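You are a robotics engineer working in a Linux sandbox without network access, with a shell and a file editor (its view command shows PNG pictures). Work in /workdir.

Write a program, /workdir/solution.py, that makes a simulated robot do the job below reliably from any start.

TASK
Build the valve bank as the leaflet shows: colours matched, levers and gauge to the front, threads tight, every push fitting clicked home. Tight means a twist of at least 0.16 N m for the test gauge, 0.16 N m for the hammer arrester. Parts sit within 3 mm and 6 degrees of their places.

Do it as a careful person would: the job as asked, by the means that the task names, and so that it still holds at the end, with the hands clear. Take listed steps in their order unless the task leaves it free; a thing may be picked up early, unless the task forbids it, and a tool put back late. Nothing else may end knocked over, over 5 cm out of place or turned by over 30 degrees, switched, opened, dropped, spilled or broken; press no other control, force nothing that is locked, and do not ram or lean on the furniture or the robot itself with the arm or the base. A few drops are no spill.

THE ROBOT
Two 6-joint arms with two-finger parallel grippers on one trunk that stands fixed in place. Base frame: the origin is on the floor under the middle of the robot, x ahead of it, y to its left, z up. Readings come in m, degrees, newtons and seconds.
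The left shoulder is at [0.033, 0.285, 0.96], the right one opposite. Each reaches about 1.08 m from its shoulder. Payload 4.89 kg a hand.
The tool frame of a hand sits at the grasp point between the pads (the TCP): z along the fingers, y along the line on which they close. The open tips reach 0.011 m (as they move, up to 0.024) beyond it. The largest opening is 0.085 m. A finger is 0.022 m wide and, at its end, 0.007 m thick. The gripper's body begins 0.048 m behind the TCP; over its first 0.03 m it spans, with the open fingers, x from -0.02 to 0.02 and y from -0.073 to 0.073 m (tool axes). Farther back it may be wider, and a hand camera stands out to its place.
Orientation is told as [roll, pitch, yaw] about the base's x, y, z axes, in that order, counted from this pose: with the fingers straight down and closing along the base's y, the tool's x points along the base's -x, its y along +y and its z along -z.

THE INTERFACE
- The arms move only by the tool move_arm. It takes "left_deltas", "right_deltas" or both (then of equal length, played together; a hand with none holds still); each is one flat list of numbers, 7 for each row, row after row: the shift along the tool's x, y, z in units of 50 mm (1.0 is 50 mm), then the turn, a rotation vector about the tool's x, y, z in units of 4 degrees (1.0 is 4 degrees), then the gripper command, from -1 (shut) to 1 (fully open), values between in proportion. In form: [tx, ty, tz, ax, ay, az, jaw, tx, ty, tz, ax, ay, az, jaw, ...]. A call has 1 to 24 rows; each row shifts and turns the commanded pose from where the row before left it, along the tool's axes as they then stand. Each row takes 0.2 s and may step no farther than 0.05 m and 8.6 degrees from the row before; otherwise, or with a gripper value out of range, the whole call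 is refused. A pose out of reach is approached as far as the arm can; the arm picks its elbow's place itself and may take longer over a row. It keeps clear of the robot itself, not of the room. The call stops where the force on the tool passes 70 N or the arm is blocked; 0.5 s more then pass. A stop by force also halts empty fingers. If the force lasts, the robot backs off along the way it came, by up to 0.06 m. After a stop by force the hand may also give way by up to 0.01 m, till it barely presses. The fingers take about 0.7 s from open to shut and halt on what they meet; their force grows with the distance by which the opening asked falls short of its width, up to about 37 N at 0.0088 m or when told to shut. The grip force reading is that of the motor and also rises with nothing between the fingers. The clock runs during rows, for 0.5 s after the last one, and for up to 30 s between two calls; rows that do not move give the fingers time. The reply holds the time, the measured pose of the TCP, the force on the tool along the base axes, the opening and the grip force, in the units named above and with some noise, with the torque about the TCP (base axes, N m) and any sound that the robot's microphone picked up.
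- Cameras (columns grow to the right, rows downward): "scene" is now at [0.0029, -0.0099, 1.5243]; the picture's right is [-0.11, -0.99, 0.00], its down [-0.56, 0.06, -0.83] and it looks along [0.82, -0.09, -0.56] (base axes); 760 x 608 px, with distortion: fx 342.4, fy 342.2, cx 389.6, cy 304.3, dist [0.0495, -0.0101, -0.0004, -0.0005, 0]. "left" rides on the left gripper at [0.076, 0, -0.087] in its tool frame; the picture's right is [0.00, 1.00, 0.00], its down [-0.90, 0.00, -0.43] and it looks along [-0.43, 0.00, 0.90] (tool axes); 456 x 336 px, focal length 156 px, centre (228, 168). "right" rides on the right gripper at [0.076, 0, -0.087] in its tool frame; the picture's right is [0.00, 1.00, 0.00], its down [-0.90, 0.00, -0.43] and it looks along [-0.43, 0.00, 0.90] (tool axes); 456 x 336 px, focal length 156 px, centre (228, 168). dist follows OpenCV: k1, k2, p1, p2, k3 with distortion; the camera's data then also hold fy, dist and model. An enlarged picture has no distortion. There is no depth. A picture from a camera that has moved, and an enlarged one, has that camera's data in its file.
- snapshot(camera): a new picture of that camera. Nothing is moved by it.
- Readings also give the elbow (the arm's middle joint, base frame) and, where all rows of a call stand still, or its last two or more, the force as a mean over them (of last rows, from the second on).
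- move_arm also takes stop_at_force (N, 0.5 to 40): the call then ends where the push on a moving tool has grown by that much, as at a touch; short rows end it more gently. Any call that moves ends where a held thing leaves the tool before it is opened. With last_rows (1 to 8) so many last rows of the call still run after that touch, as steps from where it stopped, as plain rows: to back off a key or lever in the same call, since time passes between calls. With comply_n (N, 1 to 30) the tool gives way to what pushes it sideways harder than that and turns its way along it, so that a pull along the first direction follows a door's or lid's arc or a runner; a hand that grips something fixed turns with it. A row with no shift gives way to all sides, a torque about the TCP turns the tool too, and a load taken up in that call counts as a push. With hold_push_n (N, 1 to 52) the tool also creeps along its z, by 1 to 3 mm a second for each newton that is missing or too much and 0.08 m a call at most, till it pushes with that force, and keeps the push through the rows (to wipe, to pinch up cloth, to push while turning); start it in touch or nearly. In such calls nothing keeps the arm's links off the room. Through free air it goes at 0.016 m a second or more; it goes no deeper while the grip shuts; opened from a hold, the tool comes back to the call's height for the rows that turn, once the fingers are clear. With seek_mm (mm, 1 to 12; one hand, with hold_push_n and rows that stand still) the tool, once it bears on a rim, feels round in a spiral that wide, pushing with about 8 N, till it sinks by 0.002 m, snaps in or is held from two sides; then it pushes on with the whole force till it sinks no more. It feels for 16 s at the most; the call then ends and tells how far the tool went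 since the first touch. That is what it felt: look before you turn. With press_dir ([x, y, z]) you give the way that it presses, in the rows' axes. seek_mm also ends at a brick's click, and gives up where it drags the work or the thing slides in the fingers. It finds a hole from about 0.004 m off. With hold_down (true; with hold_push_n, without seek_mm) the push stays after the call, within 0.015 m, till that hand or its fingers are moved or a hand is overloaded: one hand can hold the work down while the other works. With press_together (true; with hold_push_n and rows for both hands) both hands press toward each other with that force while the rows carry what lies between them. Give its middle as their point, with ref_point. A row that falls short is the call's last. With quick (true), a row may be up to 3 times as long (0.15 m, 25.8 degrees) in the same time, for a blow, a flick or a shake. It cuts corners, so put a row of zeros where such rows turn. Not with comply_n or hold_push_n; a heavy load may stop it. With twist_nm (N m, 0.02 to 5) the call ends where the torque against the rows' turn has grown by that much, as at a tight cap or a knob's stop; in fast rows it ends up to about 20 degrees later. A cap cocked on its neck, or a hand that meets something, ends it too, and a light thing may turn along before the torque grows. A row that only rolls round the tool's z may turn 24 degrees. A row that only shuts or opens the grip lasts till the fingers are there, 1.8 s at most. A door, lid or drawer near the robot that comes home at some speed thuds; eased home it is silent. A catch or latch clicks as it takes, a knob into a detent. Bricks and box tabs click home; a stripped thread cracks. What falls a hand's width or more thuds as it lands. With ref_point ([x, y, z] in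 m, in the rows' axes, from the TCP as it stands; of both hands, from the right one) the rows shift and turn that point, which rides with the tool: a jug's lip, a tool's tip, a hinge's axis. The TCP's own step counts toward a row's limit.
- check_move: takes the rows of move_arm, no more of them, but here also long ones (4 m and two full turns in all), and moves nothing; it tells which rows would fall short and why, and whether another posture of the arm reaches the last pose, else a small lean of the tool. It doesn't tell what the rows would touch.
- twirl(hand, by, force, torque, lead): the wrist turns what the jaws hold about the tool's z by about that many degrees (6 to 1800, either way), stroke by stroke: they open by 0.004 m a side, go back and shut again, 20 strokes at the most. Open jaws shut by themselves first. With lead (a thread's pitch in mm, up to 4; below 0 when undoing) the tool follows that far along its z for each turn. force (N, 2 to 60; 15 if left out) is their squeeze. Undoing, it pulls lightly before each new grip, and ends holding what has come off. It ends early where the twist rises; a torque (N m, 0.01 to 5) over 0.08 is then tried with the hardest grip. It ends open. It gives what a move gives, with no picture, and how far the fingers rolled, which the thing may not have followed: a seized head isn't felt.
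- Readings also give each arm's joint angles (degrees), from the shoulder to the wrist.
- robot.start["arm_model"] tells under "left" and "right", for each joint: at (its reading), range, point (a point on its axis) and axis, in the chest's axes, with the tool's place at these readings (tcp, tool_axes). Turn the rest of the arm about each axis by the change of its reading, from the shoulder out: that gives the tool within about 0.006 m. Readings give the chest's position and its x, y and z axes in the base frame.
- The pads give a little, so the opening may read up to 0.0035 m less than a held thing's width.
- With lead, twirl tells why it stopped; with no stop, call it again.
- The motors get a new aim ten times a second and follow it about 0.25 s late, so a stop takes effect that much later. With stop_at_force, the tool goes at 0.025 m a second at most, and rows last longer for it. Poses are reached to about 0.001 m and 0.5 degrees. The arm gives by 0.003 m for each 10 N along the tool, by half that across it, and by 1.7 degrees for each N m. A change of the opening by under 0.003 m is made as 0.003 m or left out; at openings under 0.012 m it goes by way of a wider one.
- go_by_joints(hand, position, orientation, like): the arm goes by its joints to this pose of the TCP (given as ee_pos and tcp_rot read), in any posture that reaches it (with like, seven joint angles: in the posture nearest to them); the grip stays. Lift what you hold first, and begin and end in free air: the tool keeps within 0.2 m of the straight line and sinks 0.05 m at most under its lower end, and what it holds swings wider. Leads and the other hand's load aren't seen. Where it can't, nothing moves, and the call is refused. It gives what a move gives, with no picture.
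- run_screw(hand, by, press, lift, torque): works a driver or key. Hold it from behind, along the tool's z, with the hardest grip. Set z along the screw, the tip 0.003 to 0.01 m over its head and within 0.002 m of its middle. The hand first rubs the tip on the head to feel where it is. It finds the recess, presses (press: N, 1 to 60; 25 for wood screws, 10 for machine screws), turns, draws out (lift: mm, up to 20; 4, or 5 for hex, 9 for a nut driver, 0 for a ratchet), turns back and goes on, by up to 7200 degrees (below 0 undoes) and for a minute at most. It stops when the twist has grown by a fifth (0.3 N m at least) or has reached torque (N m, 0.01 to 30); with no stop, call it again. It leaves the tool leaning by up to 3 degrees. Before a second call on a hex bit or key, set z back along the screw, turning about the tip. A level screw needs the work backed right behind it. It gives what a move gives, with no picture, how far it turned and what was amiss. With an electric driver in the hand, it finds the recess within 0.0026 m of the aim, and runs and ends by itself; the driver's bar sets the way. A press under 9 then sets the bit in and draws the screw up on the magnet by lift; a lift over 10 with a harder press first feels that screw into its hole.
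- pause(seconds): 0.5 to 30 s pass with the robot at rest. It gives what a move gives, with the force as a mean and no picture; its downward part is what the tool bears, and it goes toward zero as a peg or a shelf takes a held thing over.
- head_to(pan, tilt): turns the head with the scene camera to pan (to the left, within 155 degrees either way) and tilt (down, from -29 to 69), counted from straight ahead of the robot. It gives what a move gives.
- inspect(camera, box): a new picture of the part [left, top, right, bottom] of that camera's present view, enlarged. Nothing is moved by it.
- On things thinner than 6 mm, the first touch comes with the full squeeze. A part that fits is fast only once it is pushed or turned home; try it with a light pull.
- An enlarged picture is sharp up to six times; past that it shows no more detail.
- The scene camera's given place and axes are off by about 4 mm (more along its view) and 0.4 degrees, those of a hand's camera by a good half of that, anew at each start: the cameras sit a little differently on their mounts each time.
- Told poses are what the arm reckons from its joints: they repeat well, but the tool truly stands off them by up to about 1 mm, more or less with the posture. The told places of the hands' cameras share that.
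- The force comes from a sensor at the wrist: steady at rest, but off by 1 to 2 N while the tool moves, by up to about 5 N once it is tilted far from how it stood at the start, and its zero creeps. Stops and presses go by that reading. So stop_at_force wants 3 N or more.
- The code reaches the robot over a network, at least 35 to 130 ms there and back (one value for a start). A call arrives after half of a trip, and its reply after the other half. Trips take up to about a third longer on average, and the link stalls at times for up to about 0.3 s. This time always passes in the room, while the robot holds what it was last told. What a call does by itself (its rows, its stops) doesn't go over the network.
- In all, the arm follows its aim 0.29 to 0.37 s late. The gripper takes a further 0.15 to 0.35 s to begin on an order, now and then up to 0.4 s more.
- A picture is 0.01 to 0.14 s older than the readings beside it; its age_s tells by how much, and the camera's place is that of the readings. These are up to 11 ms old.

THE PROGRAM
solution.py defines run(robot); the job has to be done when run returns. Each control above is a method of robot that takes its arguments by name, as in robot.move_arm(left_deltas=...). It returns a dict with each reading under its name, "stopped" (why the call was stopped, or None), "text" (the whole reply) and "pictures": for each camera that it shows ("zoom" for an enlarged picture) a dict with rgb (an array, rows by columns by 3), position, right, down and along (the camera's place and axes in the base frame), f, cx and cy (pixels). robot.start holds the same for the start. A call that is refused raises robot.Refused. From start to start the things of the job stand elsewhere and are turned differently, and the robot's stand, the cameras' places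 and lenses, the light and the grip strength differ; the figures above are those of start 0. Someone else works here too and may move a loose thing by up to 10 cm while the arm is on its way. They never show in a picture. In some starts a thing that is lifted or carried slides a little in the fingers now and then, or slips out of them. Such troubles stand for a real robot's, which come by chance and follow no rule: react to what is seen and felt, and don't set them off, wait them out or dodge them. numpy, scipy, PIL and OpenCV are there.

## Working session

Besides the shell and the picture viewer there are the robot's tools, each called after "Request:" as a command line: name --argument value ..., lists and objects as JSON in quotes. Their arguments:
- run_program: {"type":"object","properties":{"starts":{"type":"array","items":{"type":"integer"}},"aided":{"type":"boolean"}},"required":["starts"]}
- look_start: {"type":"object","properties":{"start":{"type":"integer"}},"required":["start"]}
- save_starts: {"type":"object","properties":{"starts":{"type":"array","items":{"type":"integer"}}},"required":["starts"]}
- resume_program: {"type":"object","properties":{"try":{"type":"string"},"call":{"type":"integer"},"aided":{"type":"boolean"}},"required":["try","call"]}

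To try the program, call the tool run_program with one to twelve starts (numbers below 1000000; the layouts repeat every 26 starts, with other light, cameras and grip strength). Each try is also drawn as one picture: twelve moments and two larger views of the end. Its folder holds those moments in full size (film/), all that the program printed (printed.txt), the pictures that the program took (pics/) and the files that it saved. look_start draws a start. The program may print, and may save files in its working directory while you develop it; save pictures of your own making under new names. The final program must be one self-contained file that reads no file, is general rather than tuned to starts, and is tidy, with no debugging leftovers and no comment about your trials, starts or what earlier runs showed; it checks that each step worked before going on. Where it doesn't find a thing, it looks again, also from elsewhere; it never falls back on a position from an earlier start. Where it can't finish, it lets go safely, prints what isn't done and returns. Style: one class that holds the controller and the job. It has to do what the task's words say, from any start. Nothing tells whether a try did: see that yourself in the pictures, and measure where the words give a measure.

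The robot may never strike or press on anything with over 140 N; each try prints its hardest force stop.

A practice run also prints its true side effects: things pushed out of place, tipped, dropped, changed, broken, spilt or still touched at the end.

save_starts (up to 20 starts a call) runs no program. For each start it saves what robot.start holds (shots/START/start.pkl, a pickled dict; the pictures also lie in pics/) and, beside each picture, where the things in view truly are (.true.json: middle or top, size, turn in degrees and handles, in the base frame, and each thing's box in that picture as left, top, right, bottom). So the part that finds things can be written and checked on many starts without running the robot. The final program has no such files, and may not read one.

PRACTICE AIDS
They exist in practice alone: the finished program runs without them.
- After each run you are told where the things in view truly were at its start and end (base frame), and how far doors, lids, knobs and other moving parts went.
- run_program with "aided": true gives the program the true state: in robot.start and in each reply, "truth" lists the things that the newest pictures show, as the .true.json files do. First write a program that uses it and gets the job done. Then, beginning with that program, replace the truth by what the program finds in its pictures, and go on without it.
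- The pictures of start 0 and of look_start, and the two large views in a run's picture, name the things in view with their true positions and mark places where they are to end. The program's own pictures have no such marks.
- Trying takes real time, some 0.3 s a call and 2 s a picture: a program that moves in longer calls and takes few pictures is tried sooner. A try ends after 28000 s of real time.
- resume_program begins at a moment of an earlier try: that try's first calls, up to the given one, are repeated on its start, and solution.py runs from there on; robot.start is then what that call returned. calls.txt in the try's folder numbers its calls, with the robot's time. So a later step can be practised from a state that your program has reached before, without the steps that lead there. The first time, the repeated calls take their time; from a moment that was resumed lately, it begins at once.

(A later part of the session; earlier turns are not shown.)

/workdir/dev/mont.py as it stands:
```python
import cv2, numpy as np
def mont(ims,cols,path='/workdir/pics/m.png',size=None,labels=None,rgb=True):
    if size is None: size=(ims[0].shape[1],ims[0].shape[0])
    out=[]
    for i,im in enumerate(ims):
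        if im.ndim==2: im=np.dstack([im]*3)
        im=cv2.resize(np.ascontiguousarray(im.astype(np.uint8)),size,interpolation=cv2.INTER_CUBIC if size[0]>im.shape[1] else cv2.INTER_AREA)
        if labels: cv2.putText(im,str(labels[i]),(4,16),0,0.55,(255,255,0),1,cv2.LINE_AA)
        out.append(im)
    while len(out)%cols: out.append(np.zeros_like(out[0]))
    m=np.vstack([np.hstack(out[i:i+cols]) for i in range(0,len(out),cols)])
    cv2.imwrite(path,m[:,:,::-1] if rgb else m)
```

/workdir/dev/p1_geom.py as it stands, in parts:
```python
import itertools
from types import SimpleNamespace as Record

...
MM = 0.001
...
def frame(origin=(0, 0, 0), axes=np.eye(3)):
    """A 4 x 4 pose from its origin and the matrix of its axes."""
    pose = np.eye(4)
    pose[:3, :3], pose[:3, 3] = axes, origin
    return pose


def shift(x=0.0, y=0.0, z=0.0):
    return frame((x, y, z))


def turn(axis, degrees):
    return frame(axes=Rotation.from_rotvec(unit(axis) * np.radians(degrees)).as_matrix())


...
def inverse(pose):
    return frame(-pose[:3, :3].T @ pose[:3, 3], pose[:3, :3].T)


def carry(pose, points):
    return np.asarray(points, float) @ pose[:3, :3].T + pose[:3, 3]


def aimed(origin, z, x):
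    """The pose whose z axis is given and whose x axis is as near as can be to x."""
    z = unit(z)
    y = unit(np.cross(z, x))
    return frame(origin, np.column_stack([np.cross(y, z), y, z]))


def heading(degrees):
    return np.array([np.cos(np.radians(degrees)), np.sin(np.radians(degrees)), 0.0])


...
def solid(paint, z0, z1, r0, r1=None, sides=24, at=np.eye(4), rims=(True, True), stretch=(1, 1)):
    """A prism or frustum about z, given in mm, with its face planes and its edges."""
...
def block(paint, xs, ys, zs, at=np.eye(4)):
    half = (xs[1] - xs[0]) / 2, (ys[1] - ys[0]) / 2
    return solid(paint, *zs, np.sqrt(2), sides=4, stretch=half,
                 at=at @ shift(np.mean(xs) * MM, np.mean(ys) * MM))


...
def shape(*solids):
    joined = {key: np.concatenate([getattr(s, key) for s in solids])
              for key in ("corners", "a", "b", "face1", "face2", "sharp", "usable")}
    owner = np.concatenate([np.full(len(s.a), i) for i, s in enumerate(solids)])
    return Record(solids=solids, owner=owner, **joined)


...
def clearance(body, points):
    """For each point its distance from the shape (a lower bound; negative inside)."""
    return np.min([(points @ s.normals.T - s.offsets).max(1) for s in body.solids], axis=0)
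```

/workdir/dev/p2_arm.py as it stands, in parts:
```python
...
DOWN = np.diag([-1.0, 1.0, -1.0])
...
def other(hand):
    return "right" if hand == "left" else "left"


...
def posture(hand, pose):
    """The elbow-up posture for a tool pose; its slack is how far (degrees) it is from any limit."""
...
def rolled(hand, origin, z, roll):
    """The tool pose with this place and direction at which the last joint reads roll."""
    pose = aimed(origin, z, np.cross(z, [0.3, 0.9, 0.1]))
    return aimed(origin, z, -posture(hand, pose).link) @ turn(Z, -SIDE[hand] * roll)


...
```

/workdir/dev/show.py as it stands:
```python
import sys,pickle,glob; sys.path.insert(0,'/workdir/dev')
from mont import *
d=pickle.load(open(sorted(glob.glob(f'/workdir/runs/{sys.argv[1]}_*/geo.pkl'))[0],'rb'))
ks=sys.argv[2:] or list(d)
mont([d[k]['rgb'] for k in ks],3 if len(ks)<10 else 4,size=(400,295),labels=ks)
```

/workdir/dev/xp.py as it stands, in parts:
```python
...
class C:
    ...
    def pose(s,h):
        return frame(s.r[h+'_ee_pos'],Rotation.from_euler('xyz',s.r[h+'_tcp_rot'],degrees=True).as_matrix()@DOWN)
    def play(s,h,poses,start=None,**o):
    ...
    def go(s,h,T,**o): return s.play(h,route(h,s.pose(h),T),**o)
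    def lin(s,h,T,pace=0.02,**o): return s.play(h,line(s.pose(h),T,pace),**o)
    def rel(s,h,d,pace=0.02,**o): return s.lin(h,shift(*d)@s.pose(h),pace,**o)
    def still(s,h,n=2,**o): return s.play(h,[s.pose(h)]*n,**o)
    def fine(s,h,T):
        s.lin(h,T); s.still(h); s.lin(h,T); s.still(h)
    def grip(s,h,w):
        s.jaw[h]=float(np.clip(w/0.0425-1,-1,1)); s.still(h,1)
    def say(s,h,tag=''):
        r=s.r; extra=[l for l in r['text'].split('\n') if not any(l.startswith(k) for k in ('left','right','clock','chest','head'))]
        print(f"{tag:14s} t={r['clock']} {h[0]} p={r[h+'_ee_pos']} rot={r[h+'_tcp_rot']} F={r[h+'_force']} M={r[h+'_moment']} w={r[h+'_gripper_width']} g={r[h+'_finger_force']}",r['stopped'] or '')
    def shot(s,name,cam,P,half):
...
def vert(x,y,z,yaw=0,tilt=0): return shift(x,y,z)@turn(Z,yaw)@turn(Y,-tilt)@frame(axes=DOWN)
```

```bash
cd /workdir; cut -c1-260 runs/009*/printed.txt; python3 dev/show.py 009
```

```text
at tube        t=81.3 l p=[0.8986, 0.4175, 0.8256] rot=[0.1, -0.2, 0.5] F=[-0.6, 0.0, 0.2] M=[0.0, -0.08, -0.01] w=0.0348 g=0.0 
grip           t=82.9 l p=[0.8986, 0.4176, 0.8257] rot=[0.1, -0.3, 0.5] F=[-0.6, -0.1, 0.4] M=[0.01, -0.08, -0.01] w=0.0159 g=36.3 
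lift           t=84.6 l p=[0.8985, 0.4176, 0.8452] rot=[0.1, -0.3, 0.5] F=[0.1, 0.1, -0.2] M=[-0.03, 0.01, 0.01] w=0.0159 g=36.8 
over +1.5x     t=90.8 l p=[0.8216, 0.02, 0.9268] rot=[0.3, 0.2, 0.0] F=[0.0, -0.4, 0.5] M=[0.05, 0.0, 0.02] w=0.0159 g=36.9 
   >> ["stopped in row 7 (left hand): the force on the tool changed by as much as was asked; the commanded pose now lies on the row's line, as far along as the tool got"] []
touch          t=92.9 l p=[0.8216, 0.0201, 0.9049] rot=[0.3, 0.2, 0.0] F=[-0.1, -0.3, 1.0] M=[-0.01, -0.03, 0.01] w=0.0159 g=36.8 stopped in row 7 (left hand): the force on the tool changed by as much as was asked; the commanded pose now lies on the row's line
push10         t=95.6 l p=[0.8218, 0.0199, 0.9047] rot=[0.2, 0.1, 0.0] F=[-1.2, 0.4, 9.2] M=[-0.01, 0.03, 0.01] w=0.0159 g=37.2 
push20         t=98.4 l p=[0.8218, 0.02, 0.9046] rot=[0.1, 0.0, 0.0] F=[-2.7, -0.5, 19.9] M=[-0.01, 0.08, 0.02] w=0.0159 g=37.0 
   >> ['heard: snap'] ['heard']
push30         t=101.2 l p=[0.8219, 0.0196, 0.9028] rot=[0.2, -0.5, 0.0] F=[-2.5, 1.4, 28.5] M=[0.09, 0.11, 0.03] w=0.0159 g=36.7 
push45         t=103.9 l p=[0.8231, 0.0198, 0.8742] rot=[0.1, -0.5, 0.0] F=[-1.9, 2.0, 34.0] M=[0.07, 0.07, 0.04] w=0.0159 g=37.2 
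after          t=105.1 l p=[0.823, 0.0198, 0.8742] rot=[0.1, -0.6, 0.0] F=[-2.0, 2.0, 34.5] M=[0.08, 0.06, 0.03] w=0.0159 g=36.7 
open           t=107.5 l p=[0.8232, 0.0198, 0.8743] rot=[0.1, -0.5, 0.0] F=[-0.5, 0.4, 0.5] M=[-0.06, -0.07, 0.01] w=0.0396 g=0.0 
at cover       t=119.5 r p=[0.7211, -0.1579, 0.7688] rot=[0.3, -0.3, 0.3] F=[-0.5, -0.4, 0.7] M=[0.07, -0.06, 0.01] w=0.0451 g=0.0 
grip           t=121.0 r p=[0.7211, -0.1579, 0.7685] rot=[0.3, -0.3, 0.3] F=[-0.4, -0.4, 0.6] M=[0.04, -0.06, 0.01] w=0.0248 g=37.0 
over +1.5x     t=126.9 r p=[0.8215, 0.0197, 0.9398] rot=[0.0, 0.1, -0.3] F=[0.3, -0.8, 0.6] M=[0.12, 0.06, 0.01] w=0.0248 g=36.2 
   >> ["stopped in row 15 (right hand): the force on the tool changed by as much as was asked; the commanded pose now lies on the row's line, as far along as the tool got"] []
touch          t=130.7 r p=[0.8217, 0.0206, 0.8787] rot=[0.0, 0.0, -0.3] F=[-0.2, -0.2, 1.0] M=[0.03, -0.03, 0.01] w=0.0248 g=36.6 stopped in row 15 (right hand): the force on the tool changed by as much as was asked; the commanded pose now lies on the row's l
push10         t=133.4 r p=[0.8216, 0.0207, 0.8786] rot=[0.0, -0.1, -0.3] F=[-1.8, -0.9, 9.6] M=[0.03, -0.03, 0.0] w=0.0248 g=36.9 
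push20         t=136.2 r p=[0.8216, 0.0207, 0.8786] rot=[0.0, -0.2, -0.3] F=[-3.2, -1.8, 19.8] M=[0.0, 0.05, 0.03] w=0.0248 g=36.7 
push30         t=138.9 r p=[0.8217, 0.0206, 0.8775] rot=[0.0, -0.4, -0.2] F=[-5.0, -3.2, 29.1] M=[0.01, 0.08, 0.06] w=0.0248 g=37.1 
push45         t=141.7 r p=[0.8226, 0.0206, 0.8723] rot=[0.0, -0.8, -0.2] F=[-5.6, -4.7, 45.2] M=[-0.07, 0.23, 0.05] w=0.0248 g=37.1 
open           t=144.1 r p=[0.8226, 0.0202, 0.8723] rot=[0.0, -0.8, -0.3] F=[-0.3, -0.8, -0.2] M=[0.11, -0.02, 0.01] w=0.0448 g=0.1 
grip stop      t=152.2 r p=[0.7022, -0.077, 0.772] rot=[0.1, 0.0, 0.1] F=[-0.4, -0.7, 1.1] M=[0.11, -0.04, 0.02] w=0.0248 g=36.7 
over +1.5x     t=157.8 r p=[0.8214, 0.0199, 0.9448] rot=[-0.1, -0.2, -0.3] F=[0.0, -0.3, 0.1] M=[0.05, 0.02, 0.0] w=0.0248 g=37.5 
   >> ["stopped in row 7 (right hand): the force on the tool changed by as much as was asked; the commanded pose now lies on the row's line, as far along as the tool got"] []
touch          t=160.0 r p=[0.8212, 0.0201, 0.9227] rot=[-0.1, -0.2, -0.3] F=[-0.5, -0.8, 1.5] M=[0.14, 0.04, 0.02] w=0.0248 g=36.7 stopped in row 7 (right hand): the force on the tool changed by as much as was asked; the commanded pose now lies on the row's l
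push10         t=162.8 r p=[0.8214, 0.0203, 0.9224] rot=[0.0, -0.3, -0.3] F=[-1.0, -0.7, 9.2] M=[0.07, 0.1, 0.01] w=0.0248 g=36.3 
push20         t=165.5 r p=[0.8215, 0.0205, 0.9218] rot=[0.0, -0.6, -0.3] F=[-1.7, -1.1, 20.0] M=[0.06, 0.1, 0.02] w=0.0248 g=36.7 
   >> ['heard: snap'] ['heard']
push30         t=168.3 r p=[0.8219, 0.0205, 0.9205] rot=[0.2, -1.1, -0.4] F=[-0.6, 0.1, 30.3] M=[0.01, 0.03, -0.05] w=0.0248 g=36.9 
push45         t=171.0 r p=[0.8228, 0.0208, 0.8885] rot=[0.3, -1.1, -0.5] F=[-1.8, -0.1, 31.7] M=[0.01, 0.04, -0.07] w=0.0244 g=36.0 
open           t=173.4 r p=[0.823, 0.0209, 0.8886] rot=[0.3, -1.1, -0.5] F=[-0.3, -0.3, 0.3] M=[0.04, -0.01, 0.02] w=0.0448 g=0.0 
```

View /workdir/pics/m.png

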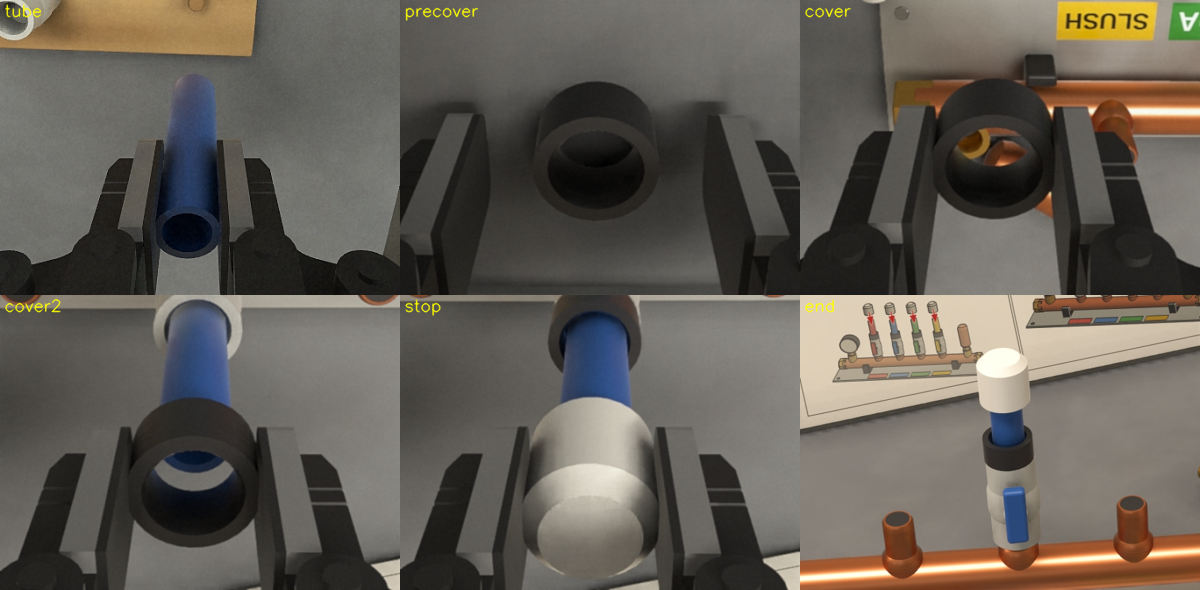

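```bash
cd /workdir; cat >> dev/p2_arm.py <<'EOF'


def tip_reach(opening):
    """How far the fingertips reach beyond the TCP at an opening."""
    return np.sqrt(0.0575 ** 2 - (opening / 2 - 0.0057) ** 2) - 0.033


@functools.lru_cache(maxsize=None)
def gripper(opening_mm):
    """The shape of a hand, in its tool frame."""
    half, tip = opening_mm / 2, tip_reach(opening_mm * MM) / MM

    def link(start, end, width, at):
        span = np.subtract(end, start)
        at = at @ aimed((0, start[0] * MM, start[1] * MM), (0, *span), X)
        return block("black", (-width, width), (-6, 6), (-5, np.hypot(*span) + 5), at)

    solids = [block("black", (-20, 20), (-24, 24), (-70, -49)), block("black", (-22, 22), (-42, 42), (-96, -64)),
              solid("black", -200, -94, 39, sides=12), block("black", (-52, -26), (-17, 17), (-124, -84)),
              block("camera", (62, 100), (-17, 17), (-118, -80)), block("camera", (30, 64), (-6, 6), (-126, -104))]
    for at in (np.eye(4), turn(Z, 180)):
        joint, knuckle = (half + 7.5, tip - 44.5), (half + 25.5, tip - 51)
        crank = (55 + opening_mm / 12, -63.5 - opening_mm * 0.28)
        solids += [block("pad", (-11, 11), (half, half + 7), (tip - 37.5, tip), at),
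                   block("black", (-8, 8), (half + 7, half + 12.5), (tip - 42, tip - 5), at),
                   link((13.2, -77.5), joint, 19, at), link(joint, knuckle, 14, at), link(crank, knuckle, 14, at)]
    return shape(*solids)


def arm_spheres(hand, pose):
    """Middles and radii of spheres that cover the forearm and the wrist."""
    arm = posture(hand, pose)
    chain = [arm.elbow, arm.wrist, arm.hub, arm.knuckle, pose[:3, 3] - 0.16 * pose[:3, 2]]
    middles = [a + (b - a) * s for a, b, n in zip(chain, chain[1:], (6, 2, 2, 2)) for s in np.arange(n) / n]
    return np.array(middles + chain[-1:]), np.array([0.06] * 10 + [0.05, 0.045, 0.04])


def grasp_at(height, azimuth, tilt, depth=0.012):
    """A tool pose in a part's frame. The pads close across the part's axis at this height, the
    hand coming from above (tilt 0) or from the side (tilt 90) and pointing along the azimuth."""
    return shift(z=height) @ turn(Z, azimuth) @ turn(Y, -tilt) @ frame(axes=DOWN) @ shift(z=-depth)
EOF
python3 - <<'EOF'
s=open('dev/p1_geom.py').read()
s=s.replace("import itertools\n","import functools\nimport itertools\n")
s=s.replace("""    return Record(solids=solids, owner=owner, **joined)
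""","""    lengths = np.linalg.norm(joined["b"] - joined["a"], axis=1)
    beads = [np.linspace(a, b, 2 + int(n / (7 * MM))) for a, b, n in zip(joined["a"], joined["b"], lengths)]
    beads = np.vstack(beads)
    beads = beads[np.unique(np.round(beads / (3 * MM)), axis=0, return_index=True)[1]]
    low, high = joined["corners"].min(0), joined["corners"].max(0)
    return Record(solids=solids, owner=owner, beads=beads, middle=(low + high) / 2, half=(high - low) / 2, **joined)
""")
s+='''

def gap(first, first_pose, second, second_pose, enough=0.03):
    """About how far two placed shapes are apart, up to a distance that is enough."""
    least = enough
    relative = inverse(first_pose) @ second_pose
    for body, points in ((first, carry(relative, second.beads)), (second, carry(inverse(relative), first.beads))):
        points = points[(np.abs(points - body.middle) < body.half + least).all(1)]
        if len(points):
            least = min(least, clearance(body, points).min())
    return least
'''
open('dev/p1_geom.py','w').write(s)
EOF
cat > dev/e1.py <<'EOF'
def handover_pose(giver,Gg,Gr,spot):
    taker=other(giver); best=None
    for tilt,az,roll in itertools.product((15,30,45),range(0,360,30),range(-150,151,30)):
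        z=np.sin(np.radians(tilt))*heading(az)-np.cos(np.radians(tilt))*Z
        Tr=rolled(taker,spot,z,roll); Tg=Tr@inverse(Gr)@Gg
        s=min(posture(taker,Tr).slack,posture(giver,Tg).slack)
        if s<10: continue
        (a,ra),(b,rb)=arm_spheres(taker,Tr),arm_spheres(giver,Tg)
        d=(np.linalg.norm(a[:,None]-b,axis=2)-ra[:,None]-rb).min(); low=min((a[:,2]-ra).min(),(b[:,2]-rb).min())
        sc=min(s,35)/35+min(d,0.12)/0.12+min(low-0.9,0.08)/0.08
        if best is None or sc>best[0]: best=(sc,s,d,low,Tr,Tg)
    print(best[:4]); return best[4:]
def run(robot):
    c=C(robot); L='left'; R='right'
    P=aimed((0.8057,-0.2927,0.7572),(0.978,-0.194,0.079),(0.005,0.397,0.918))
    Gg=grasp_at(0.046,180,90,0.017); Gr=grasp_at(0.058,90,0)
    print(gap(gripper(50),Gg,gripper(22),Gr),gap(gripper(50),Gg,gripper(36),Gr),(P@Gg)[:3],posture(R,P@Gg).slack)
    c.grip(R,0.068); c.go(R,P@Gg@shift(z=-0.1)); c.lin(R,P@Gg,stop_at_force=8); c.say(R,'at gauge'); c.shot('pre',R,carry(P,(0,0,0.035)),0.06)
    c.grip(R,0); c.say(R,'grip'); c.rel(R,(0,0,0.17)); c.still(R,3); c.say(R,'lifted'); print(c.r['right_mean force']); c.shot('held',R,c.pose(R)[:3,3],0.07)
    Tr,Tg=handover_pose(R,Gg,Gr,np.array([0.70,0.0,0.98])); print(Tr[:3],Tg[:3])
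    c.go(R,Tg); c.grip(L,0.038); c.go(L,Tr@shift(z=-0.08)); c.say(L,'before'); c.say(R,'')
    c.shot('L1',L,(Tr@inverse(Gr)@shift(z=0.04))[:3,3],0.07); c.shot('S1','scene',Tr[:3,3],0.12)
    c.lin(L,Tr,stop_at_force=6); c.say(L,'in'); print(np.round(Tr[:3,3],4)); c.say(R,'')
    c.shot('L2',L,(Tr@inverse(Gr)@shift(z=0.04))[:3,3],0.07); c.shot('S2','scene',Tr[:3,3],0.12)
    c.grip(L,0); c.say(L,'grip'); c.say(R,''); c.grip(R,0.07); c.rel(R,-0.08*Tg[:3,2]); c.say(L,'alone')
    c.shot('L3',L,(Tr@inverse(Gr)@shift(z=0.04))[:3,3],0.07)
    c.go(R,vert(0.55,-0.35,1.1))
    port=shift(0.82,0.1525,0.798)
    T=port@turn(Z,90)@Gr; print(posture(L,T).roll)
    c.go(L,shift(z=0.06)@T); c.lin(L,shift(z=0.006)@T); c.say(L,'over')
    c.shot('L4',L,port[:3,3]+[0,0,0.02],0.04); c.shot('S4','scene',port[:3,3]+[0,0,0.02],0.08)
    c.rel(L,(0,0,-0.022),0.004,stop_at_force=4); c.say(L,'touch'); print(T[:3,3])
    c.shot('S5','scene',port[:3,3]+[0,0,0.02],0.08)
EOF
cat dev/p1_geom.py dev/p2_arm.py dev/xp.py dev/e1.py > solution.py
```

```text
(no output)
```

Request:
run_program --starts '[0]' --aided true

```text
start 0: the program ran to its end; ended at 50 s after 28 calls; force stops 0; side effects: mf gauge is still touched; picture: runs/010_start0/film.png
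truly, at the start (base frame, m): collet cover middle [0.951, -0.226, 0.747], turned 158.0 degrees; collet cover middle [0.825, -0.53, 0.747], turned -129.0 degrees; collet cover middle [0.72, -0.158, 0.747], turned -2.0 degrees; collet cover middle [0.962, -0.3, 0.747], turned 127.0 degrees; red handled valve middle [0.799, 0.338, 0.766], turned 131.0 degrees; red line tube middle [0.758, 0.422, 0.791], turned -92.0 degrees; end stop middle [0.755, -0.288, 0.753], turned -24.0 degrees; blue handled valve middle [0.68, 0.324, 0.782], turned -92.0 degrees; blue line tube middle [0.898, 0.418, 0.791], turned -92.0 degrees; end stop middle [0.657, -0.342, 0.753], turned -104.0 degrees; green handled valve middle [0.89, 0.318, 0.782], turned -92.0 degrees; green line tube middle [0.688, 0.424, 0.791], turned -92.0 degrees; end stop middle [0.703, -0.077, 0.753], turned 7.0 degrees; yellow handled valve middle [0.75, 0.322, 0.782], turned -92.0 degrees; yellow line tube middle [0.828, 0.42, 0.791], turned -92.0 degrees; end stop middle [0.751, -0.219, 0.753], turned -35.0 degrees
truly, at the end (base frame, m): collet cover middle [0.951, -0.226, 0.747], turned 158.0 degrees; collet cover middle [0.825, -0.53, 0.747], turned -129.0 degrees; collet cover middle [0.72, -0.158, 0.747], turned -2.0 degrees; collet cover middle [0.962, -0.3, 0.747], turned 127.0 degrees; red handled valve middle [0.799, 0.338, 0.766], turned 131.0 degrees; red line tube middle [0.758, 0.422, 0.791], turned -92.0 degrees; end stop middle [0.755, -0.288, 0.753], turned -24.0 degrees; blue handled valve middle [0.68, 0.324, 0.782], turned -92.0 degrees; blue line tube middle [0.898, 0.418, 0.791], turned -92.0 degrees; end stop middle [0.657, -0.342, 0.753], turned -104.0 degrees; green handled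 valve middle [0.89, 0.318, 0.782], turned -92.0 degrees; green line tube middle [0.688, 0.424, 0.791], turned -92.0 degrees; end stop middle [0.703, -0.077, 0.753], turned 7.0 degrees; yellow handled valve middle [0.75, 0.322, 0.782], turned -92.0 degrees; yellow line tube middle [0.828, 0.42, 0.791], turned -92.0 degrees; end stop middle [0.751, -0.219, 0.753], turned -35.0 degrees
99999985 0.01399999999999998 [[-0.9778  0.2094 -0.0046  0.8508]
 [ 0.194   0.8971 -0.397  -0.2949]
 [-0.079  -0.3891 -0.9178  0.7764]] 44.59696947166203
at gauge       t=8.7 r p=[0.8515, -0.2959, 0.7763] rot=[-22.8, -4.5, -11.3] F=[-1.1, -1.3, -0.5] M=[0.1, -0.09, 0.12] w=0.0684 g=0.1 
grip           t=11.0 r p=[0.8514, -0.2957, 0.7766] rot=[-23.0, -4.5, -11.3] F=[-1.8, -1.5, 0.1] M=[0.19, -0.15, 0.12] w=0.05 g=37.0 
lifted         t=14.9 r p=[0.8505, -0.2958, 0.9462] rot=[-23.0, -4.5, -11.3] F=[-1.7, -1.1, -2.3] M=[0.02, -0.17, 0.12] w=0.05 g=36.4 
[-1.73, -1.22, -2.29]
(np.float64(2.9114136257660412), np.float64(31.89947690181144), np.float64(0.17531353273964934), np.float64(1.0343611045665337))
[[-0.8196 -0.4509  0.3536  0.7   ]
 [-0.5672  0.5507 -0.6124  0.    ]
 [ 0.0814 -0.7024 -0.7071  0.98  ]] [[ 0.3536 -0.8196 -0.4509  0.7162]
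 [-0.6124 -0.5672  0.5507 -0.0241]
 [-0.7071  0.0814 -0.7024  0.975 ]]
before         t=24.7 l p=[0.6712, 0.0494, 1.0367] rot=[-44.6, 4.6, 34.7] F=[0.3, 0.8, 1.5] M=[-0.02, 0.08, 0.0] w=0.0381 g=0.0 
               t=24.7 r p=[0.7158, -0.0242, 0.9741] rot=[6.6, -44.7, 120.0] F=[3.2, -0.5, 0.5] M=[-0.04, 0.22, 0.16] w=0.05 g=37.1 
in             t=28.9 l p=[0.7002, -0.0002, 0.9801] rot=[-44.7, 4.7, 34.7] F=[0.4, 0.7, 0.8] M=[-0.07, 0.05, -0.01] w=0.0381 g=0.1 
[0.7  0.   0.98]
               t=28.9 r p=[0.7158, -0.0242, 0.9741] rot=[6.7, -44.7, 120.0] F=[2.5, -0.3, 0.1] M=[-0.02, 0.18, 0.13] w=0.05 g=36.3 
grip           t=30.7 l p=[0.6997, 0.0002, 0.9797] rot=[-45.1, 4.9, 34.4] F=[-1.4, 2.0, 1.1] M=[0.03, 0.03, -0.15] w=0.0226 g=36.5 
               t=30.7 r p=[0.7161, -0.0246, 0.9746] rot=[6.9, -44.8, 120.0] F=[4.7, -1.3, 1.2] M=[-0.04, 0.32, 0.28] w=0.05 g=37.4 
alone          t=34.1 l p=[0.7001, -0.0003, 0.9796] rot=[-45.0, 5.0, 34.6] F=[0.3, 1.0, 1.1] M=[-0.05, 0.08, -0.01] w=0.0218 g=37.0 
-170.18287940770153
over           t=48.2 l p=[0.8199, 0.1525, 0.8735] rot=[0.0, -0.1, -180.0] F=[-0.1, 0.4, 1.3] M=[-0.07, -0.03, 0.02] w=0.0218 g=36.8 
   >> ["stopped in row 6 (left hand): the force on the tool changed by as much as was asked; the commanded pose now lies on the row's line, as far along as the tool got"] []
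touch          t=50.2 l p=[0.8199, 0.1522, 0.862] rot=[0.1, -0.1, -180.0] F=[0.6, -0.3, 0.6] M=[-0.02, 0.1, 0.01] w=0.0218 g=36.6 stopped in row 6 (left hand): the force on the tool changed by as much as was asked; the commanded pose now lies on the row's line, as far along as the tool got
[0.82   0.1525 0.868 ]
```

```bash
cd /workdir; cut -c1-200 runs/010*/printed.txt | head -24; python3 dev/show.py 010; tail -3 runs/010*/calls.txt
```

```text
0.013999999999999985 0.01399999999999998 [[-0.9778  0.2094 -0.0046  0.8508]
 [ 0.194   0.8971 -0.397  -0.2949]
 [-0.079  -0.3891 -0.9178  0.7764]] 44.59696947166203
at gauge       t=8.7 r p=[0.8515, -0.2959, 0.7763] rot=[-22.8, -4.5, -11.3] F=[-1.1, -1.3, -0.5] M=[0.1, -0.09, 0.12] w=0.0684 g=0.1 
grip           t=11.0 r p=[0.8514, -0.2957, 0.7766] rot=[-23.0, -4.5, -11.3] F=[-1.8, -1.5, 0.1] M=[0.19, -0.15, 0.12] w=0.05 g=37.0 
lifted         t=14.9 r p=[0.8505, -0.2958, 0.9462] rot=[-23.0, -4.5, -11.3] F=[-1.7, -1.1, -2.3] M=[0.02, -0.17, 0.12] w=0.05 g=36.4 
[-1.73, -1.22, -2.29]
(np.float64(2.9114136257660412), np.float64(31.89947690181144), np.float64(0.17531353273964934), np.float64(1.0343611045665337))
[[-0.8196 -0.4509  0.3536  0.7   ]
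 [-0.5672  0.5507 -0.6124  0.    ]
 [ 0.0814 -0.7024 -0.7071  0.98  ]] [[ 0.3536 -0.8196 -0.4509  0.7162]
 [-0.6124 -0.5672  0.5507 -0.0241]
 [-0.7071  0.0814 -0.7024  0.975 ]]
before         t=24.7 l p=[0.6712, 0.0494, 1.0367] rot=[-44.6, 4.6, 34.7] F=[0.3, 0.8, 1.5] M=[-0.02, 0.08, 0.0] w=0.0381 g=0.0 
               t=24.7 r p=[0.7158, -0.0242, 0.9741] rot=[6.6, -44.7, 120.0] F=[3.2, -0.5, 0.5] M=[-0.04, 0.22, 0.16] w=0.05 g=37.1 
in             t=28.9 l p=[0.7002, -0.0002, 0.9801] rot=[-44.7, 4.7, 34.7] F=[0.4, 0.7, 0.8] M=[-0.07, 0.05, -0.01] w=0.0381 g=0.1 
[0.7  0.   0.98]
               t=28.9 r p=[0.7158, -0.0242, 0.9741] rot=[6.7, -44.7, 120.0] F=[2.5, -0.3, 0.1] M=[-0.02, 0.18, 0.13] w=0.05 g=36.3 
grip           t=30.7 l p=[0.6997, 0.0002, 0.9797] rot=[-45.1, 4.9, 34.4] F=[-1.4, 2.0, 1.1] M=[0.03, 0.03, -0.15] w=0.0226 g=36.5 
               t=30.7 r p=[0.7161, -0.0246, 0.9746] rot=[6.9, -44.8, 120.0] F=[4.7, -1.3, 1.2] M=[-0.04, 0.32, 0.28] w=0.05 g=37.4 
alone          t=34.1 l p=[0.7001, -0.0003, 0.9796] rot=[-45.0, 5.0, 34.6] F=[0.3, 1.0, 1.1] M=[-0.05, 0.08, -0.01] w=0.0218 g=37.0 
-170.18287940770153
over           t=48.2 l p=[0.8199, 0.1525, 0.8735] rot=[0.0, -0.1, -180.0] F=[-0.1, 0.4, 1.3] M=[-0.07, -0.03, 0.02] w=0.0218 g=36.8 
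   >> ["stopped in row 6 (left hand): the force on the tool changed by as much as was asked; the commanded pose now lies on the row's line, as far along as the tool got"] []
26 48.5 s inspect
27 50.2 s move_arm
28 50.3 s inspect
```

View /workdir/pics/m.png

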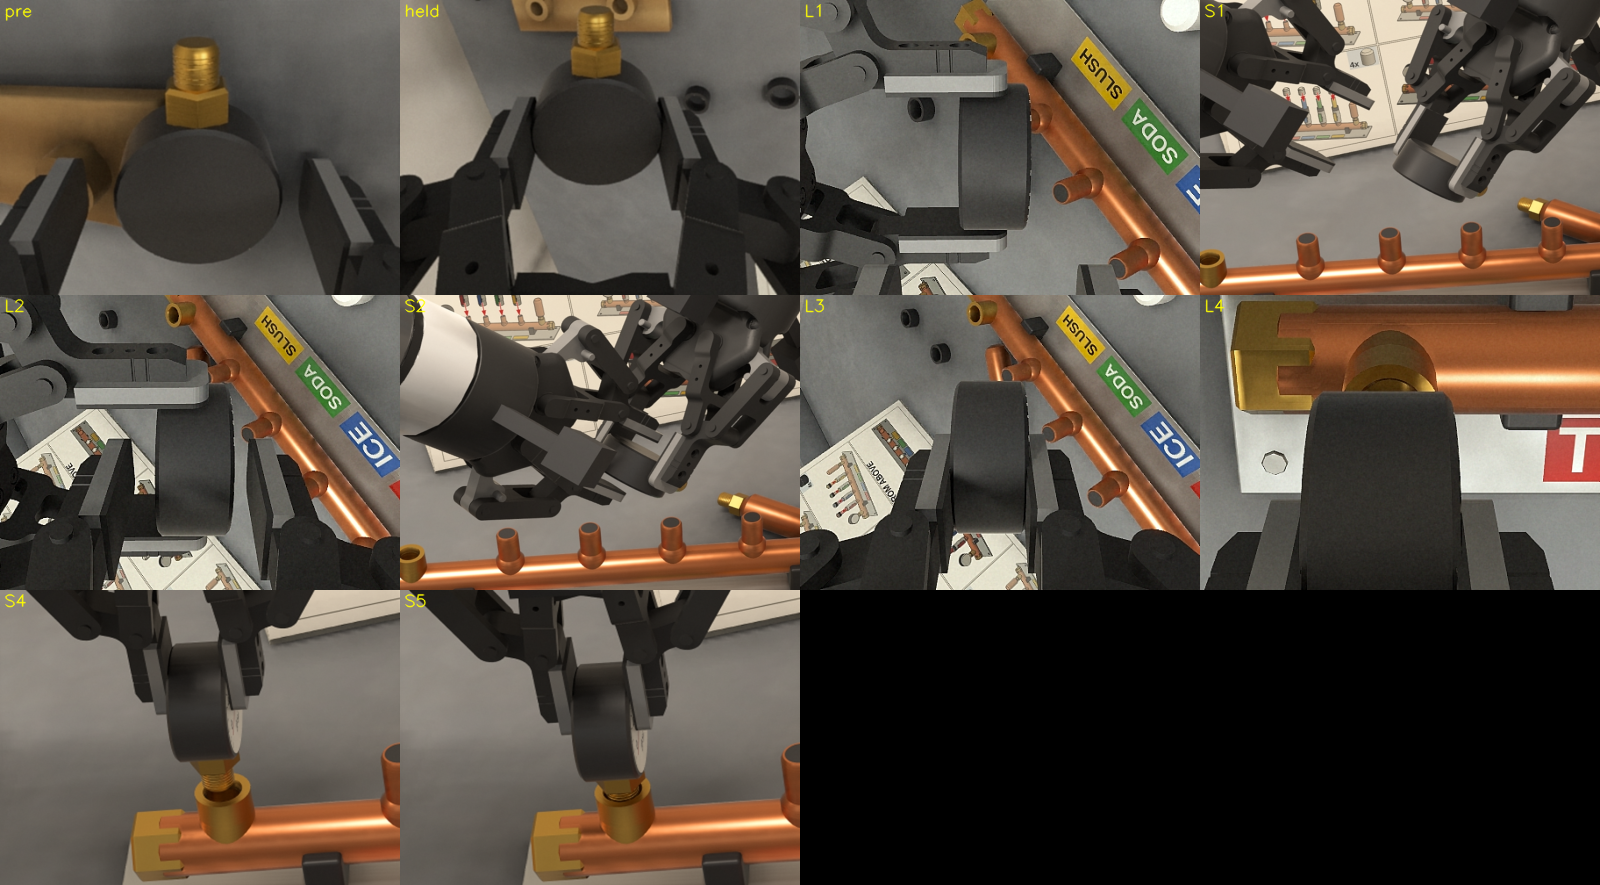

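```bash
cd /workdir; cat > dev/e1.py <<'EOF'
def run(robot):
    c=C(robot); L='left'
    r=robot.pause(seconds=0.5); c.r=r; c.jaw[L]=-1
    c.rel(L,(0,0,0.02))
    def at(yaw,z): return vert(0.82,0.1523,z,yaw)
    c.go(L,at(150,0.882)); print(posture(L,c.pose(L)).roll)
    c.fine(L,at(150,0.872))
    c.rel(L,(0,0,-0.02),0.004,stop_at_force=4); c.say(L,'touch')
    total=0; done=False
    for stroke in range(7):
        for i in range(6 if stroke else 6):
            P=c.pose(L)
            c.play(L,[P@turn(Z,7.5*k) for k in range(1,5)]+[P@turn(Z,30)]*1,start=P,hold_push_n=4,twist_nm=0.12); total+=30
            r=c.r; print(total,r['left_ee_pos'],r['left_tcp_rot'],r['left_force'],r['left_moment'])
            if r['stopped']: done=True; break
        if done: break
        z=c.pose(L)[2,3]
        c.grip(L,0.085); c.shot(f's{stroke}','scene',(0.82,0.152,0.82),0.07)
        c.go(L,at(150,z)); c.grip(L,0); c.say(L,'regrip')
    c.still(L,3); c.say(L,'end'); c.shot('end','scene',(0.82,0.152,0.82),0.07)
EOF
cat dev/p1_geom.py dev/p2_arm.py dev/xp.py dev/e1.py > solution.py
```

```text
(no output)
```

Request:
resume_program --try "010_start0" --call 27 --aided true

```text
start 0: the program ran to its end; ended at 188 s after 78 calls; force stops 0; side effects: mf gauge is still touched; picture: runs/011_start0/film.png
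truly, at the start (base frame, m): collet cover middle [0.951, -0.226, 0.747], turned 158.0 degrees; collet cover middle [0.825, -0.53, 0.747], turned -129.0 degrees; collet cover middle [0.72, -0.158, 0.747], turned -2.0 degrees; collet cover middle [0.962, -0.3, 0.747], turned 127.0 degrees; red handled valve middle [0.799, 0.338, 0.766], turned 131.0 degrees; red line tube middle [0.758, 0.422, 0.791], turned -92.0 degrees; end stop middle [0.755, -0.288, 0.753], turned -24.0 degrees; blue handled valve middle [0.68, 0.324, 0.782], turned -92.0 degrees; blue line tube middle [0.898, 0.418, 0.791], turned -92.0 degrees; end stop middle [0.657, -0.342, 0.753], turned -104.0 degrees; green handled valve middle [0.89, 0.318, 0.782], turned -92.0 degrees; green line tube middle [0.688, 0.424, 0.791], turned -92.0 degrees; end stop middle [0.703, -0.077, 0.753], turned 7.0 degrees; yellow handled valve middle [0.75, 0.322, 0.782], turned -92.0 degrees; yellow line tube middle [0.828, 0.42, 0.791], turned -92.0 degrees; end stop middle [0.751, -0.219, 0.753], turned -35.0 degrees
truly, at the end (base frame, m): collet cover middle [0.951, -0.226, 0.747], turned 158.0 degrees; collet cover middle [0.825, -0.53, 0.747], turned -129.0 degrees; collet cover middle [0.72, -0.158, 0.747], turned -2.0 degrees; collet cover middle [0.962, -0.3, 0.747], turned 127.0 degrees; red handled valve middle [0.799, 0.338, 0.766], turned 131.0 degrees; red line tube middle [0.758, 0.422, 0.791], turned -92.0 degrees; end stop middle [0.755, -0.288, 0.753], turned -24.0 degrees; blue handled valve middle [0.68, 0.324, 0.782], turned -92.0 degrees; blue line tube middle [0.898, 0.418, 0.791], turned -92.0 degrees; end stop middle [0.657, -0.342, 0.753], turned -104.0 degrees; green handled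 valve middle [0.89, 0.318, 0.782], turned -92.0 degrees; green line tube middle [0.688, 0.424, 0.791], turned -92.0 degrees; end stop middle [0.703, -0.077, 0.753], turned 7.0 degrees; yellow handled valve middle [0.75, 0.322, 0.782], turned -92.0 degrees; yellow line tube middle [0.828, 0.42, 0.791], turned -92.0 degrees; end stop middle [0.751, -0.219, 0.753], turned -35.0 degrees
.02, 0.09, 0.04]
450 [0.8199, 0.1521, 0.8584] [0.1, 0.0, 59.9] [-1.1, -0.2, 4.1] [0.02, -0.01, 0.04]
480 [0.8199, 0.1522, 0.8582] [0.0, 0.0, 30.1] [-0.7, -0.2, 2.7] [0.0, -0.09, 0.04]
510 [0.8199, 0.1522, 0.8581] [0.0, -0.1, 0.1] [0.2, -0.2, 3.7] [0.04, 0.03, 0.04]
540 [0.8199, 0.1523, 0.858] [0.0, -0.1, -30.1] [0.2, -0.1, 3.0] [0.02, 0.01, 0.05]
regrip         t=132.4 l p=[0.8198, 0.1521, 0.8587] rot=[-0.1, 0.1, 149.7] F=[-0.1, -0.3, 0.2] M=[0.08, -0.02, -0.01] w=0.0218 g=36.8 
570 [0.8199, 0.1521, 0.8586] [-0.1, 0.2, 119.9] [-1.4, 0.6, 3.3] [0.0, -0.05, 0.04]
600 [0.82, 0.1522, 0.8585] [-0.1, 0.2, 89.9] [-1.2, 0.4, 4.5] [0.04, -0.04, 0.04]
630 [0.82, 0.1522, 0.8584] [-0.2, 0.2, 59.9] [-0.1, 0.0, 4.2] [0.09, 0.12, 0.04]
660 [0.82, 0.1521, 0.8583] [-0.3, 0.1, 29.8] [0.7, -0.2, 4.5] [0.13, 0.32, 0.04]
690 [0.82, 0.1521, 0.8581] [-0.3, 0.0, -0.1] [0.9, 0.3, 4.3] [0.04, 0.38, 0.04]
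720 [0.8201, 0.1521, 0.8579] [-0.3, -0.1, -30.0] [0.3, 0.3, 4.0] [0.04, 0.27, 0.04]
regrip         t=154.7 l p=[0.82, 0.152, 0.8565] rot=[-0.4, 0.3, 149.9] F=[-0.5, -1.6, 0.5] M=[0.07, 0.03, 0.0] w=0.0218 g=36.7 
750 [0.82, 0.152, 0.8564] [-0.4, 0.4, 119.7] [-0.8, -0.3, 4.0] [0.06, 0.05, 0.04]
780 [0.8199, 0.152, 0.8563] [-0.5, 0.3, 90.1] [-0.9, 0.5, 4.4] [-0.21, 0.09, 0.04]
810 [0.8199, 0.152, 0.8561] [-0.4, 0.2, 60.0] [-0.8, 0.1, 4.6] [-0.14, 0.1, 0.05]
840 [0.8198, 0.1521, 0.856] [-0.2, 0.0, 29.7] [0.9, 0.2, 4.3] [-0.15, 0.43, 0.04]
870 [0.8199, 0.1522, 0.8559] [-0.1, -0.1, 0.0] [-0.5, -0.4, 4.3] [0.1, 0.05, 0.04]
900 [0.8198, 0.1523, 0.8558] [-0.1, -0.2, -30.0] [0.3, 0.3, 4.3] [-0.01, 0.28, 0.05]
regrip         t=176.1 l p=[0.8201, 0.1519, 0.854] rot=[-0.4, 0.0, 150.0] F=[-1.0, -2.2, 0.5] M=[-0.04, 0.05, 0.01] w=0.0218 g=36.6 
930 [0.82, 0.1519, 0.8539] [-0.4, 0.0, 120.0] [-1.3, -0.7, 3.8] [0.01, 0.09, 0.07]
960 [0.82, 0.1519, 0.8537] [-0.3, 0.0, 89.8] [-1.0, -0.4, 3.4] [-0.18, 0.19, 0.04]
990 [0.8199, 0.1519, 0.8536] [-0.2, -0.1, 59.9] [-1.2, -0.4, 3.8] [-0.18, 0.15, 0.04]
1020 [0.8199, 0.1519, 0.8535] [-0.2, -0.2, 29.9] [-1.3, -0.1, 4.0] [-0.23, 0.12, 0.04]
1050 [0.8199, 0.152, 0.8534] [-0.2, -0.2, 0.1] [-1.3, -0.3, 3.7] [-0.16, 0.1, 0.05]
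   >> ['stopped in row 4 (left hand): the torque grew by the amount asked; the commanded pose is now the measured one'] []
1080 [0.8199, 0.1521, 0.8533] [-0.2, -0.3, -16.0] [0.4, 0.1, 0.8] [-0.02, 0.08, -0.2]
end            t=187.6 l p=[0.8199, 0.1521, 0.8533] rot=[-0.2, -0.3, -15.8] F=[0.3, 0.5, 0.3] M=[-0.03, 0.05, -0.2] w=0.0218 g=37.1
```

```bash
cd /workdir; cut -c1-160 runs/011*/printed.txt | head -50; python3 dev/show.py 011
```

```text
159.70831784779298
   >> ["stopped in row 5 (left hand): the force on the tool changed by as much as was asked; the commanded pose now lies on the row's line, as far along as the 
touch          t=68.9 l p=[0.8201, 0.1521, 0.862] rot=[-0.3, 0.0, 149.8] F=[-0.8, 0.2, 1.2] M=[-0.04, -0.06, 0.0] w=0.0218 g=37.0 stopped in row 5 (left hand): 
30 [0.82, 0.1522, 0.8619] [-0.3, 0.0, 119.8] [-0.5, 0.1, 3.9] [0.03, 0.06, 0.05]
60 [0.8201, 0.1522, 0.8618] [-0.4, 0.1, 90.1] [-0.5, -0.2, 4.5] [0.09, 0.02, 0.05]
90 [0.8201, 0.1522, 0.8617] [-0.4, 0.0, 60.0] [0.1, 0.4, 3.5] [-0.15, 0.14, 0.06]
120 [0.8202, 0.1522, 0.8615] [-0.3, 0.0, 29.6] [-0.6, 0.5, 3.8] [-0.16, 0.08, 0.04]
150 [0.8201, 0.1519, 0.8614] [-0.3, -0.1, -0.1] [-0.3, 0.8, 3.5] [-0.22, 0.12, 0.04]
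180 [0.8202, 0.1519, 0.8613] [-0.3, -0.1, -30.0] [-0.7, 1.5, 3.7] [-0.3, 0.09, 0.05]
regrip         t=90.3 l p=[0.8198, 0.152, 0.8594] rot=[-0.4, 0.0, 149.9] F=[-0.6, -1.7, 0.4] M=[-0.05, 0.1, -0.01] w=0.0218 g=37.0 
210 [0.8198, 0.152, 0.8592] [-0.4, 0.0, 120.1] [-1.6, -0.3, 3.8] [-0.02, -0.01, 0.06]
240 [0.8199, 0.152, 0.8591] [-0.4, -0.1, 90.1] [-0.6, -0.1, 3.3] [-0.22, 0.18, 0.05]
270 [0.8199, 0.152, 0.859] [-0.3, -0.3, 59.9] [-1.5, 0.5, 3.4] [-0.31, 0.05, 0.04]
300 [0.8199, 0.152, 0.8589] [-0.2, -0.3, 29.9] [-2.1, 0.5, 5.5] [-0.28, 0.07, 0.04]
330 [0.8199, 0.152, 0.8588] [-0.1, -0.4, 0.1] [-0.9, 0.4, 3.6] [-0.26, 0.16, 0.04]
360 [0.8199, 0.152, 0.8587] [-0.1, -0.4, -29.9] [-1.5, -0.2, 3.3] [-0.18, 0.05, 0.04]
regrip         t=111.4 l p=[0.8201, 0.1522, 0.8587] rot=[0.2, -0.1, 149.8] F=[-0.3, 0.0, 0.3] M=[0.02, -0.05, 0.0] w=0.0218 g=36.8 
390 [0.82, 0.1521, 0.8586] [0.1, 0.0, 119.9] [-0.5, 0.2, 4.1] [-0.01, 0.08, 0.04]
420 [0.82, 0.1521, 0.8585] [0.1, 0.0, 89.7] [-0.4, 0.2, 4.1] [-0.02, 0.09, 0.04]
450 [0.8199, 0.1521, 0.8584] [0.1, 0.0, 59.9] [-1.1, -0.2, 4.1] [0.02, -0.01, 0.04]
480 [0.8199, 0.1522, 0.8582] [0.0, 0.0, 30.1] [-0.7, -0.2, 2.7] [0.0, -0.09, 0.04]
510 [0.8199, 0.1522, 0.8581] [0.0, -0.1, 0.1] [0.2, -0.2, 3.7] [0.04, 0.03, 0.04]
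540 [0.8199, 0.1523, 0.858] [0.0, -0.1, -30.1] [0.2, -0.1, 3.0] [0.02, 0.01, 0.05]
regrip         t=132.4 l p=[0.8198, 0.1521, 0.8587] rot=[-0.1, 0.1, 149.7] F=[-0.1, -0.3, 0.2] M=[0.08, -0.02, -0.01] w=0.0218 g=36.8 
570 [0.8199, 0.1521, 0.8586] [-0.1, 0.2, 119.9] [-1.4, 0.6, 3.3] [0.0, -0.05, 0.04]
600 [0.82, 0.1522, 0.8585] [-0.1, 0.2, 89.9] [-1.2, 0.4, 4.5] [0.04, -0.04, 0.04]
630 [0.82, 0.1522, 0.8584] [-0.2, 0.2, 59.9] [-0.1, 0.0, 4.2] [0.09, 0.12, 0.04]
660 [0.82, 0.1521, 0.8583] [-0.3, 0.1, 29.8] [0.7, -0.2, 4.5] [0.13, 0.32, 0.04]
690 [0.82, 0.1521, 0.8581] [-0.3, 0.0, -0.1] [0.9, 0.3, 4.3] [0.04, 0.38, 0.04]
720 [0.8201, 0.1521, 0.8579] [-0.3, -0.1, -30.0] [0.3, 0.3, 4.0] [0.04, 0.27, 0.04]
regrip         t=154.7 l p=[0.82, 0.152, 0.8565] rot=[-0.4, 0.3, 149.9] F=[-0.5, -1.6, 0.5] M=[0.07, 0.03, 0.0] w=0.0218 g=36.7 
750 [0.82, 0.152, 0.8564] [-0.4, 0.4, 119.7] [-0.8, -0.3, 4.0] [0.06, 0.05, 0.04]
780 [0.8199, 0.152, 0.8563] [-0.5, 0.3, 90.1] [-0.9, 0.5, 4.4] [-0.21, 0.09, 0.04]
810 [0.8199, 0.152, 0.8561] [-0.4, 0.2, 60.0] [-0.8, 0.1, 4.6] [-0.14, 0.1, 0.05]
840 [0.8198, 0.1521, 0.856] [-0.2, 0.0, 29.7] [0.9, 0.2, 4.3] [-0.15, 0.43, 0.04]
870 [0.8199, 0.1522, 0.8559] [-0.1, -0.1, 0.0] [-0.5, -0.4, 4.3] [0.1, 0.05, 0.04]
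900 [0.8198, 0.1523, 0.8558] [-0.1, -0.2, -30.0] [0.3, 0.3, 4.3] [-0.01, 0.28, 0.05]
regrip         t=176.1 l p=[0.8201, 0.1519, 0.854] rot=[-0.4, 0.0, 150.0] F=[-1.0, -2.2, 0.5] M=[-0.04, 0.05, 0.01] w=0.0218 g=36.6 
930 [0.82, 0.1519, 0.8539] [-0.4, 0.0, 120.0] [-1.3, -0.7, 3.8] [0.01, 0.09, 0.07]
960 [0.82, 0.1519, 0.8537] [-0.3, 0.0, 89.8] [-1.0, -0.4, 3.4] [-0.18, 0.19, 0.04]
990 [0.8199, 0.1519, 0.8536] [-0.2, -0.1, 59.9] [-1.2, -0.4, 3.8] [-0.18, 0.15, 0.04]
1020 [0.8199, 0.1519, 0.8535] [-0.2, -0.2, 29.9] [-1.3, -0.1, 4.0] [-0.23, 0.12, 0.04]
1050 [0.8199, 0.152, 0.8534] [-0.2, -0.2, 0.1] [-1.3, -0.3, 3.7] [-0.16, 0.1, 0.05]
   >> ['stopped in row 4 (left hand): the torque grew by the amount asked; the commanded pose is now the measured one'] []
1080 [0.8199, 0.1521, 0.8533] [-0.2, -0.3, -16.0] [0.4, 0.1, 0.8] [-0.02, 0.08, -0.2]
end            t=187.6 l p=[0.8199, 0.1521, 0.8533] rot=[-0.2, -0.3, -15.8] F=[0.3, 0.5, 0.3] M=[-0.03, 0.05, -0.2] w=0.0218 g=37.1 
```

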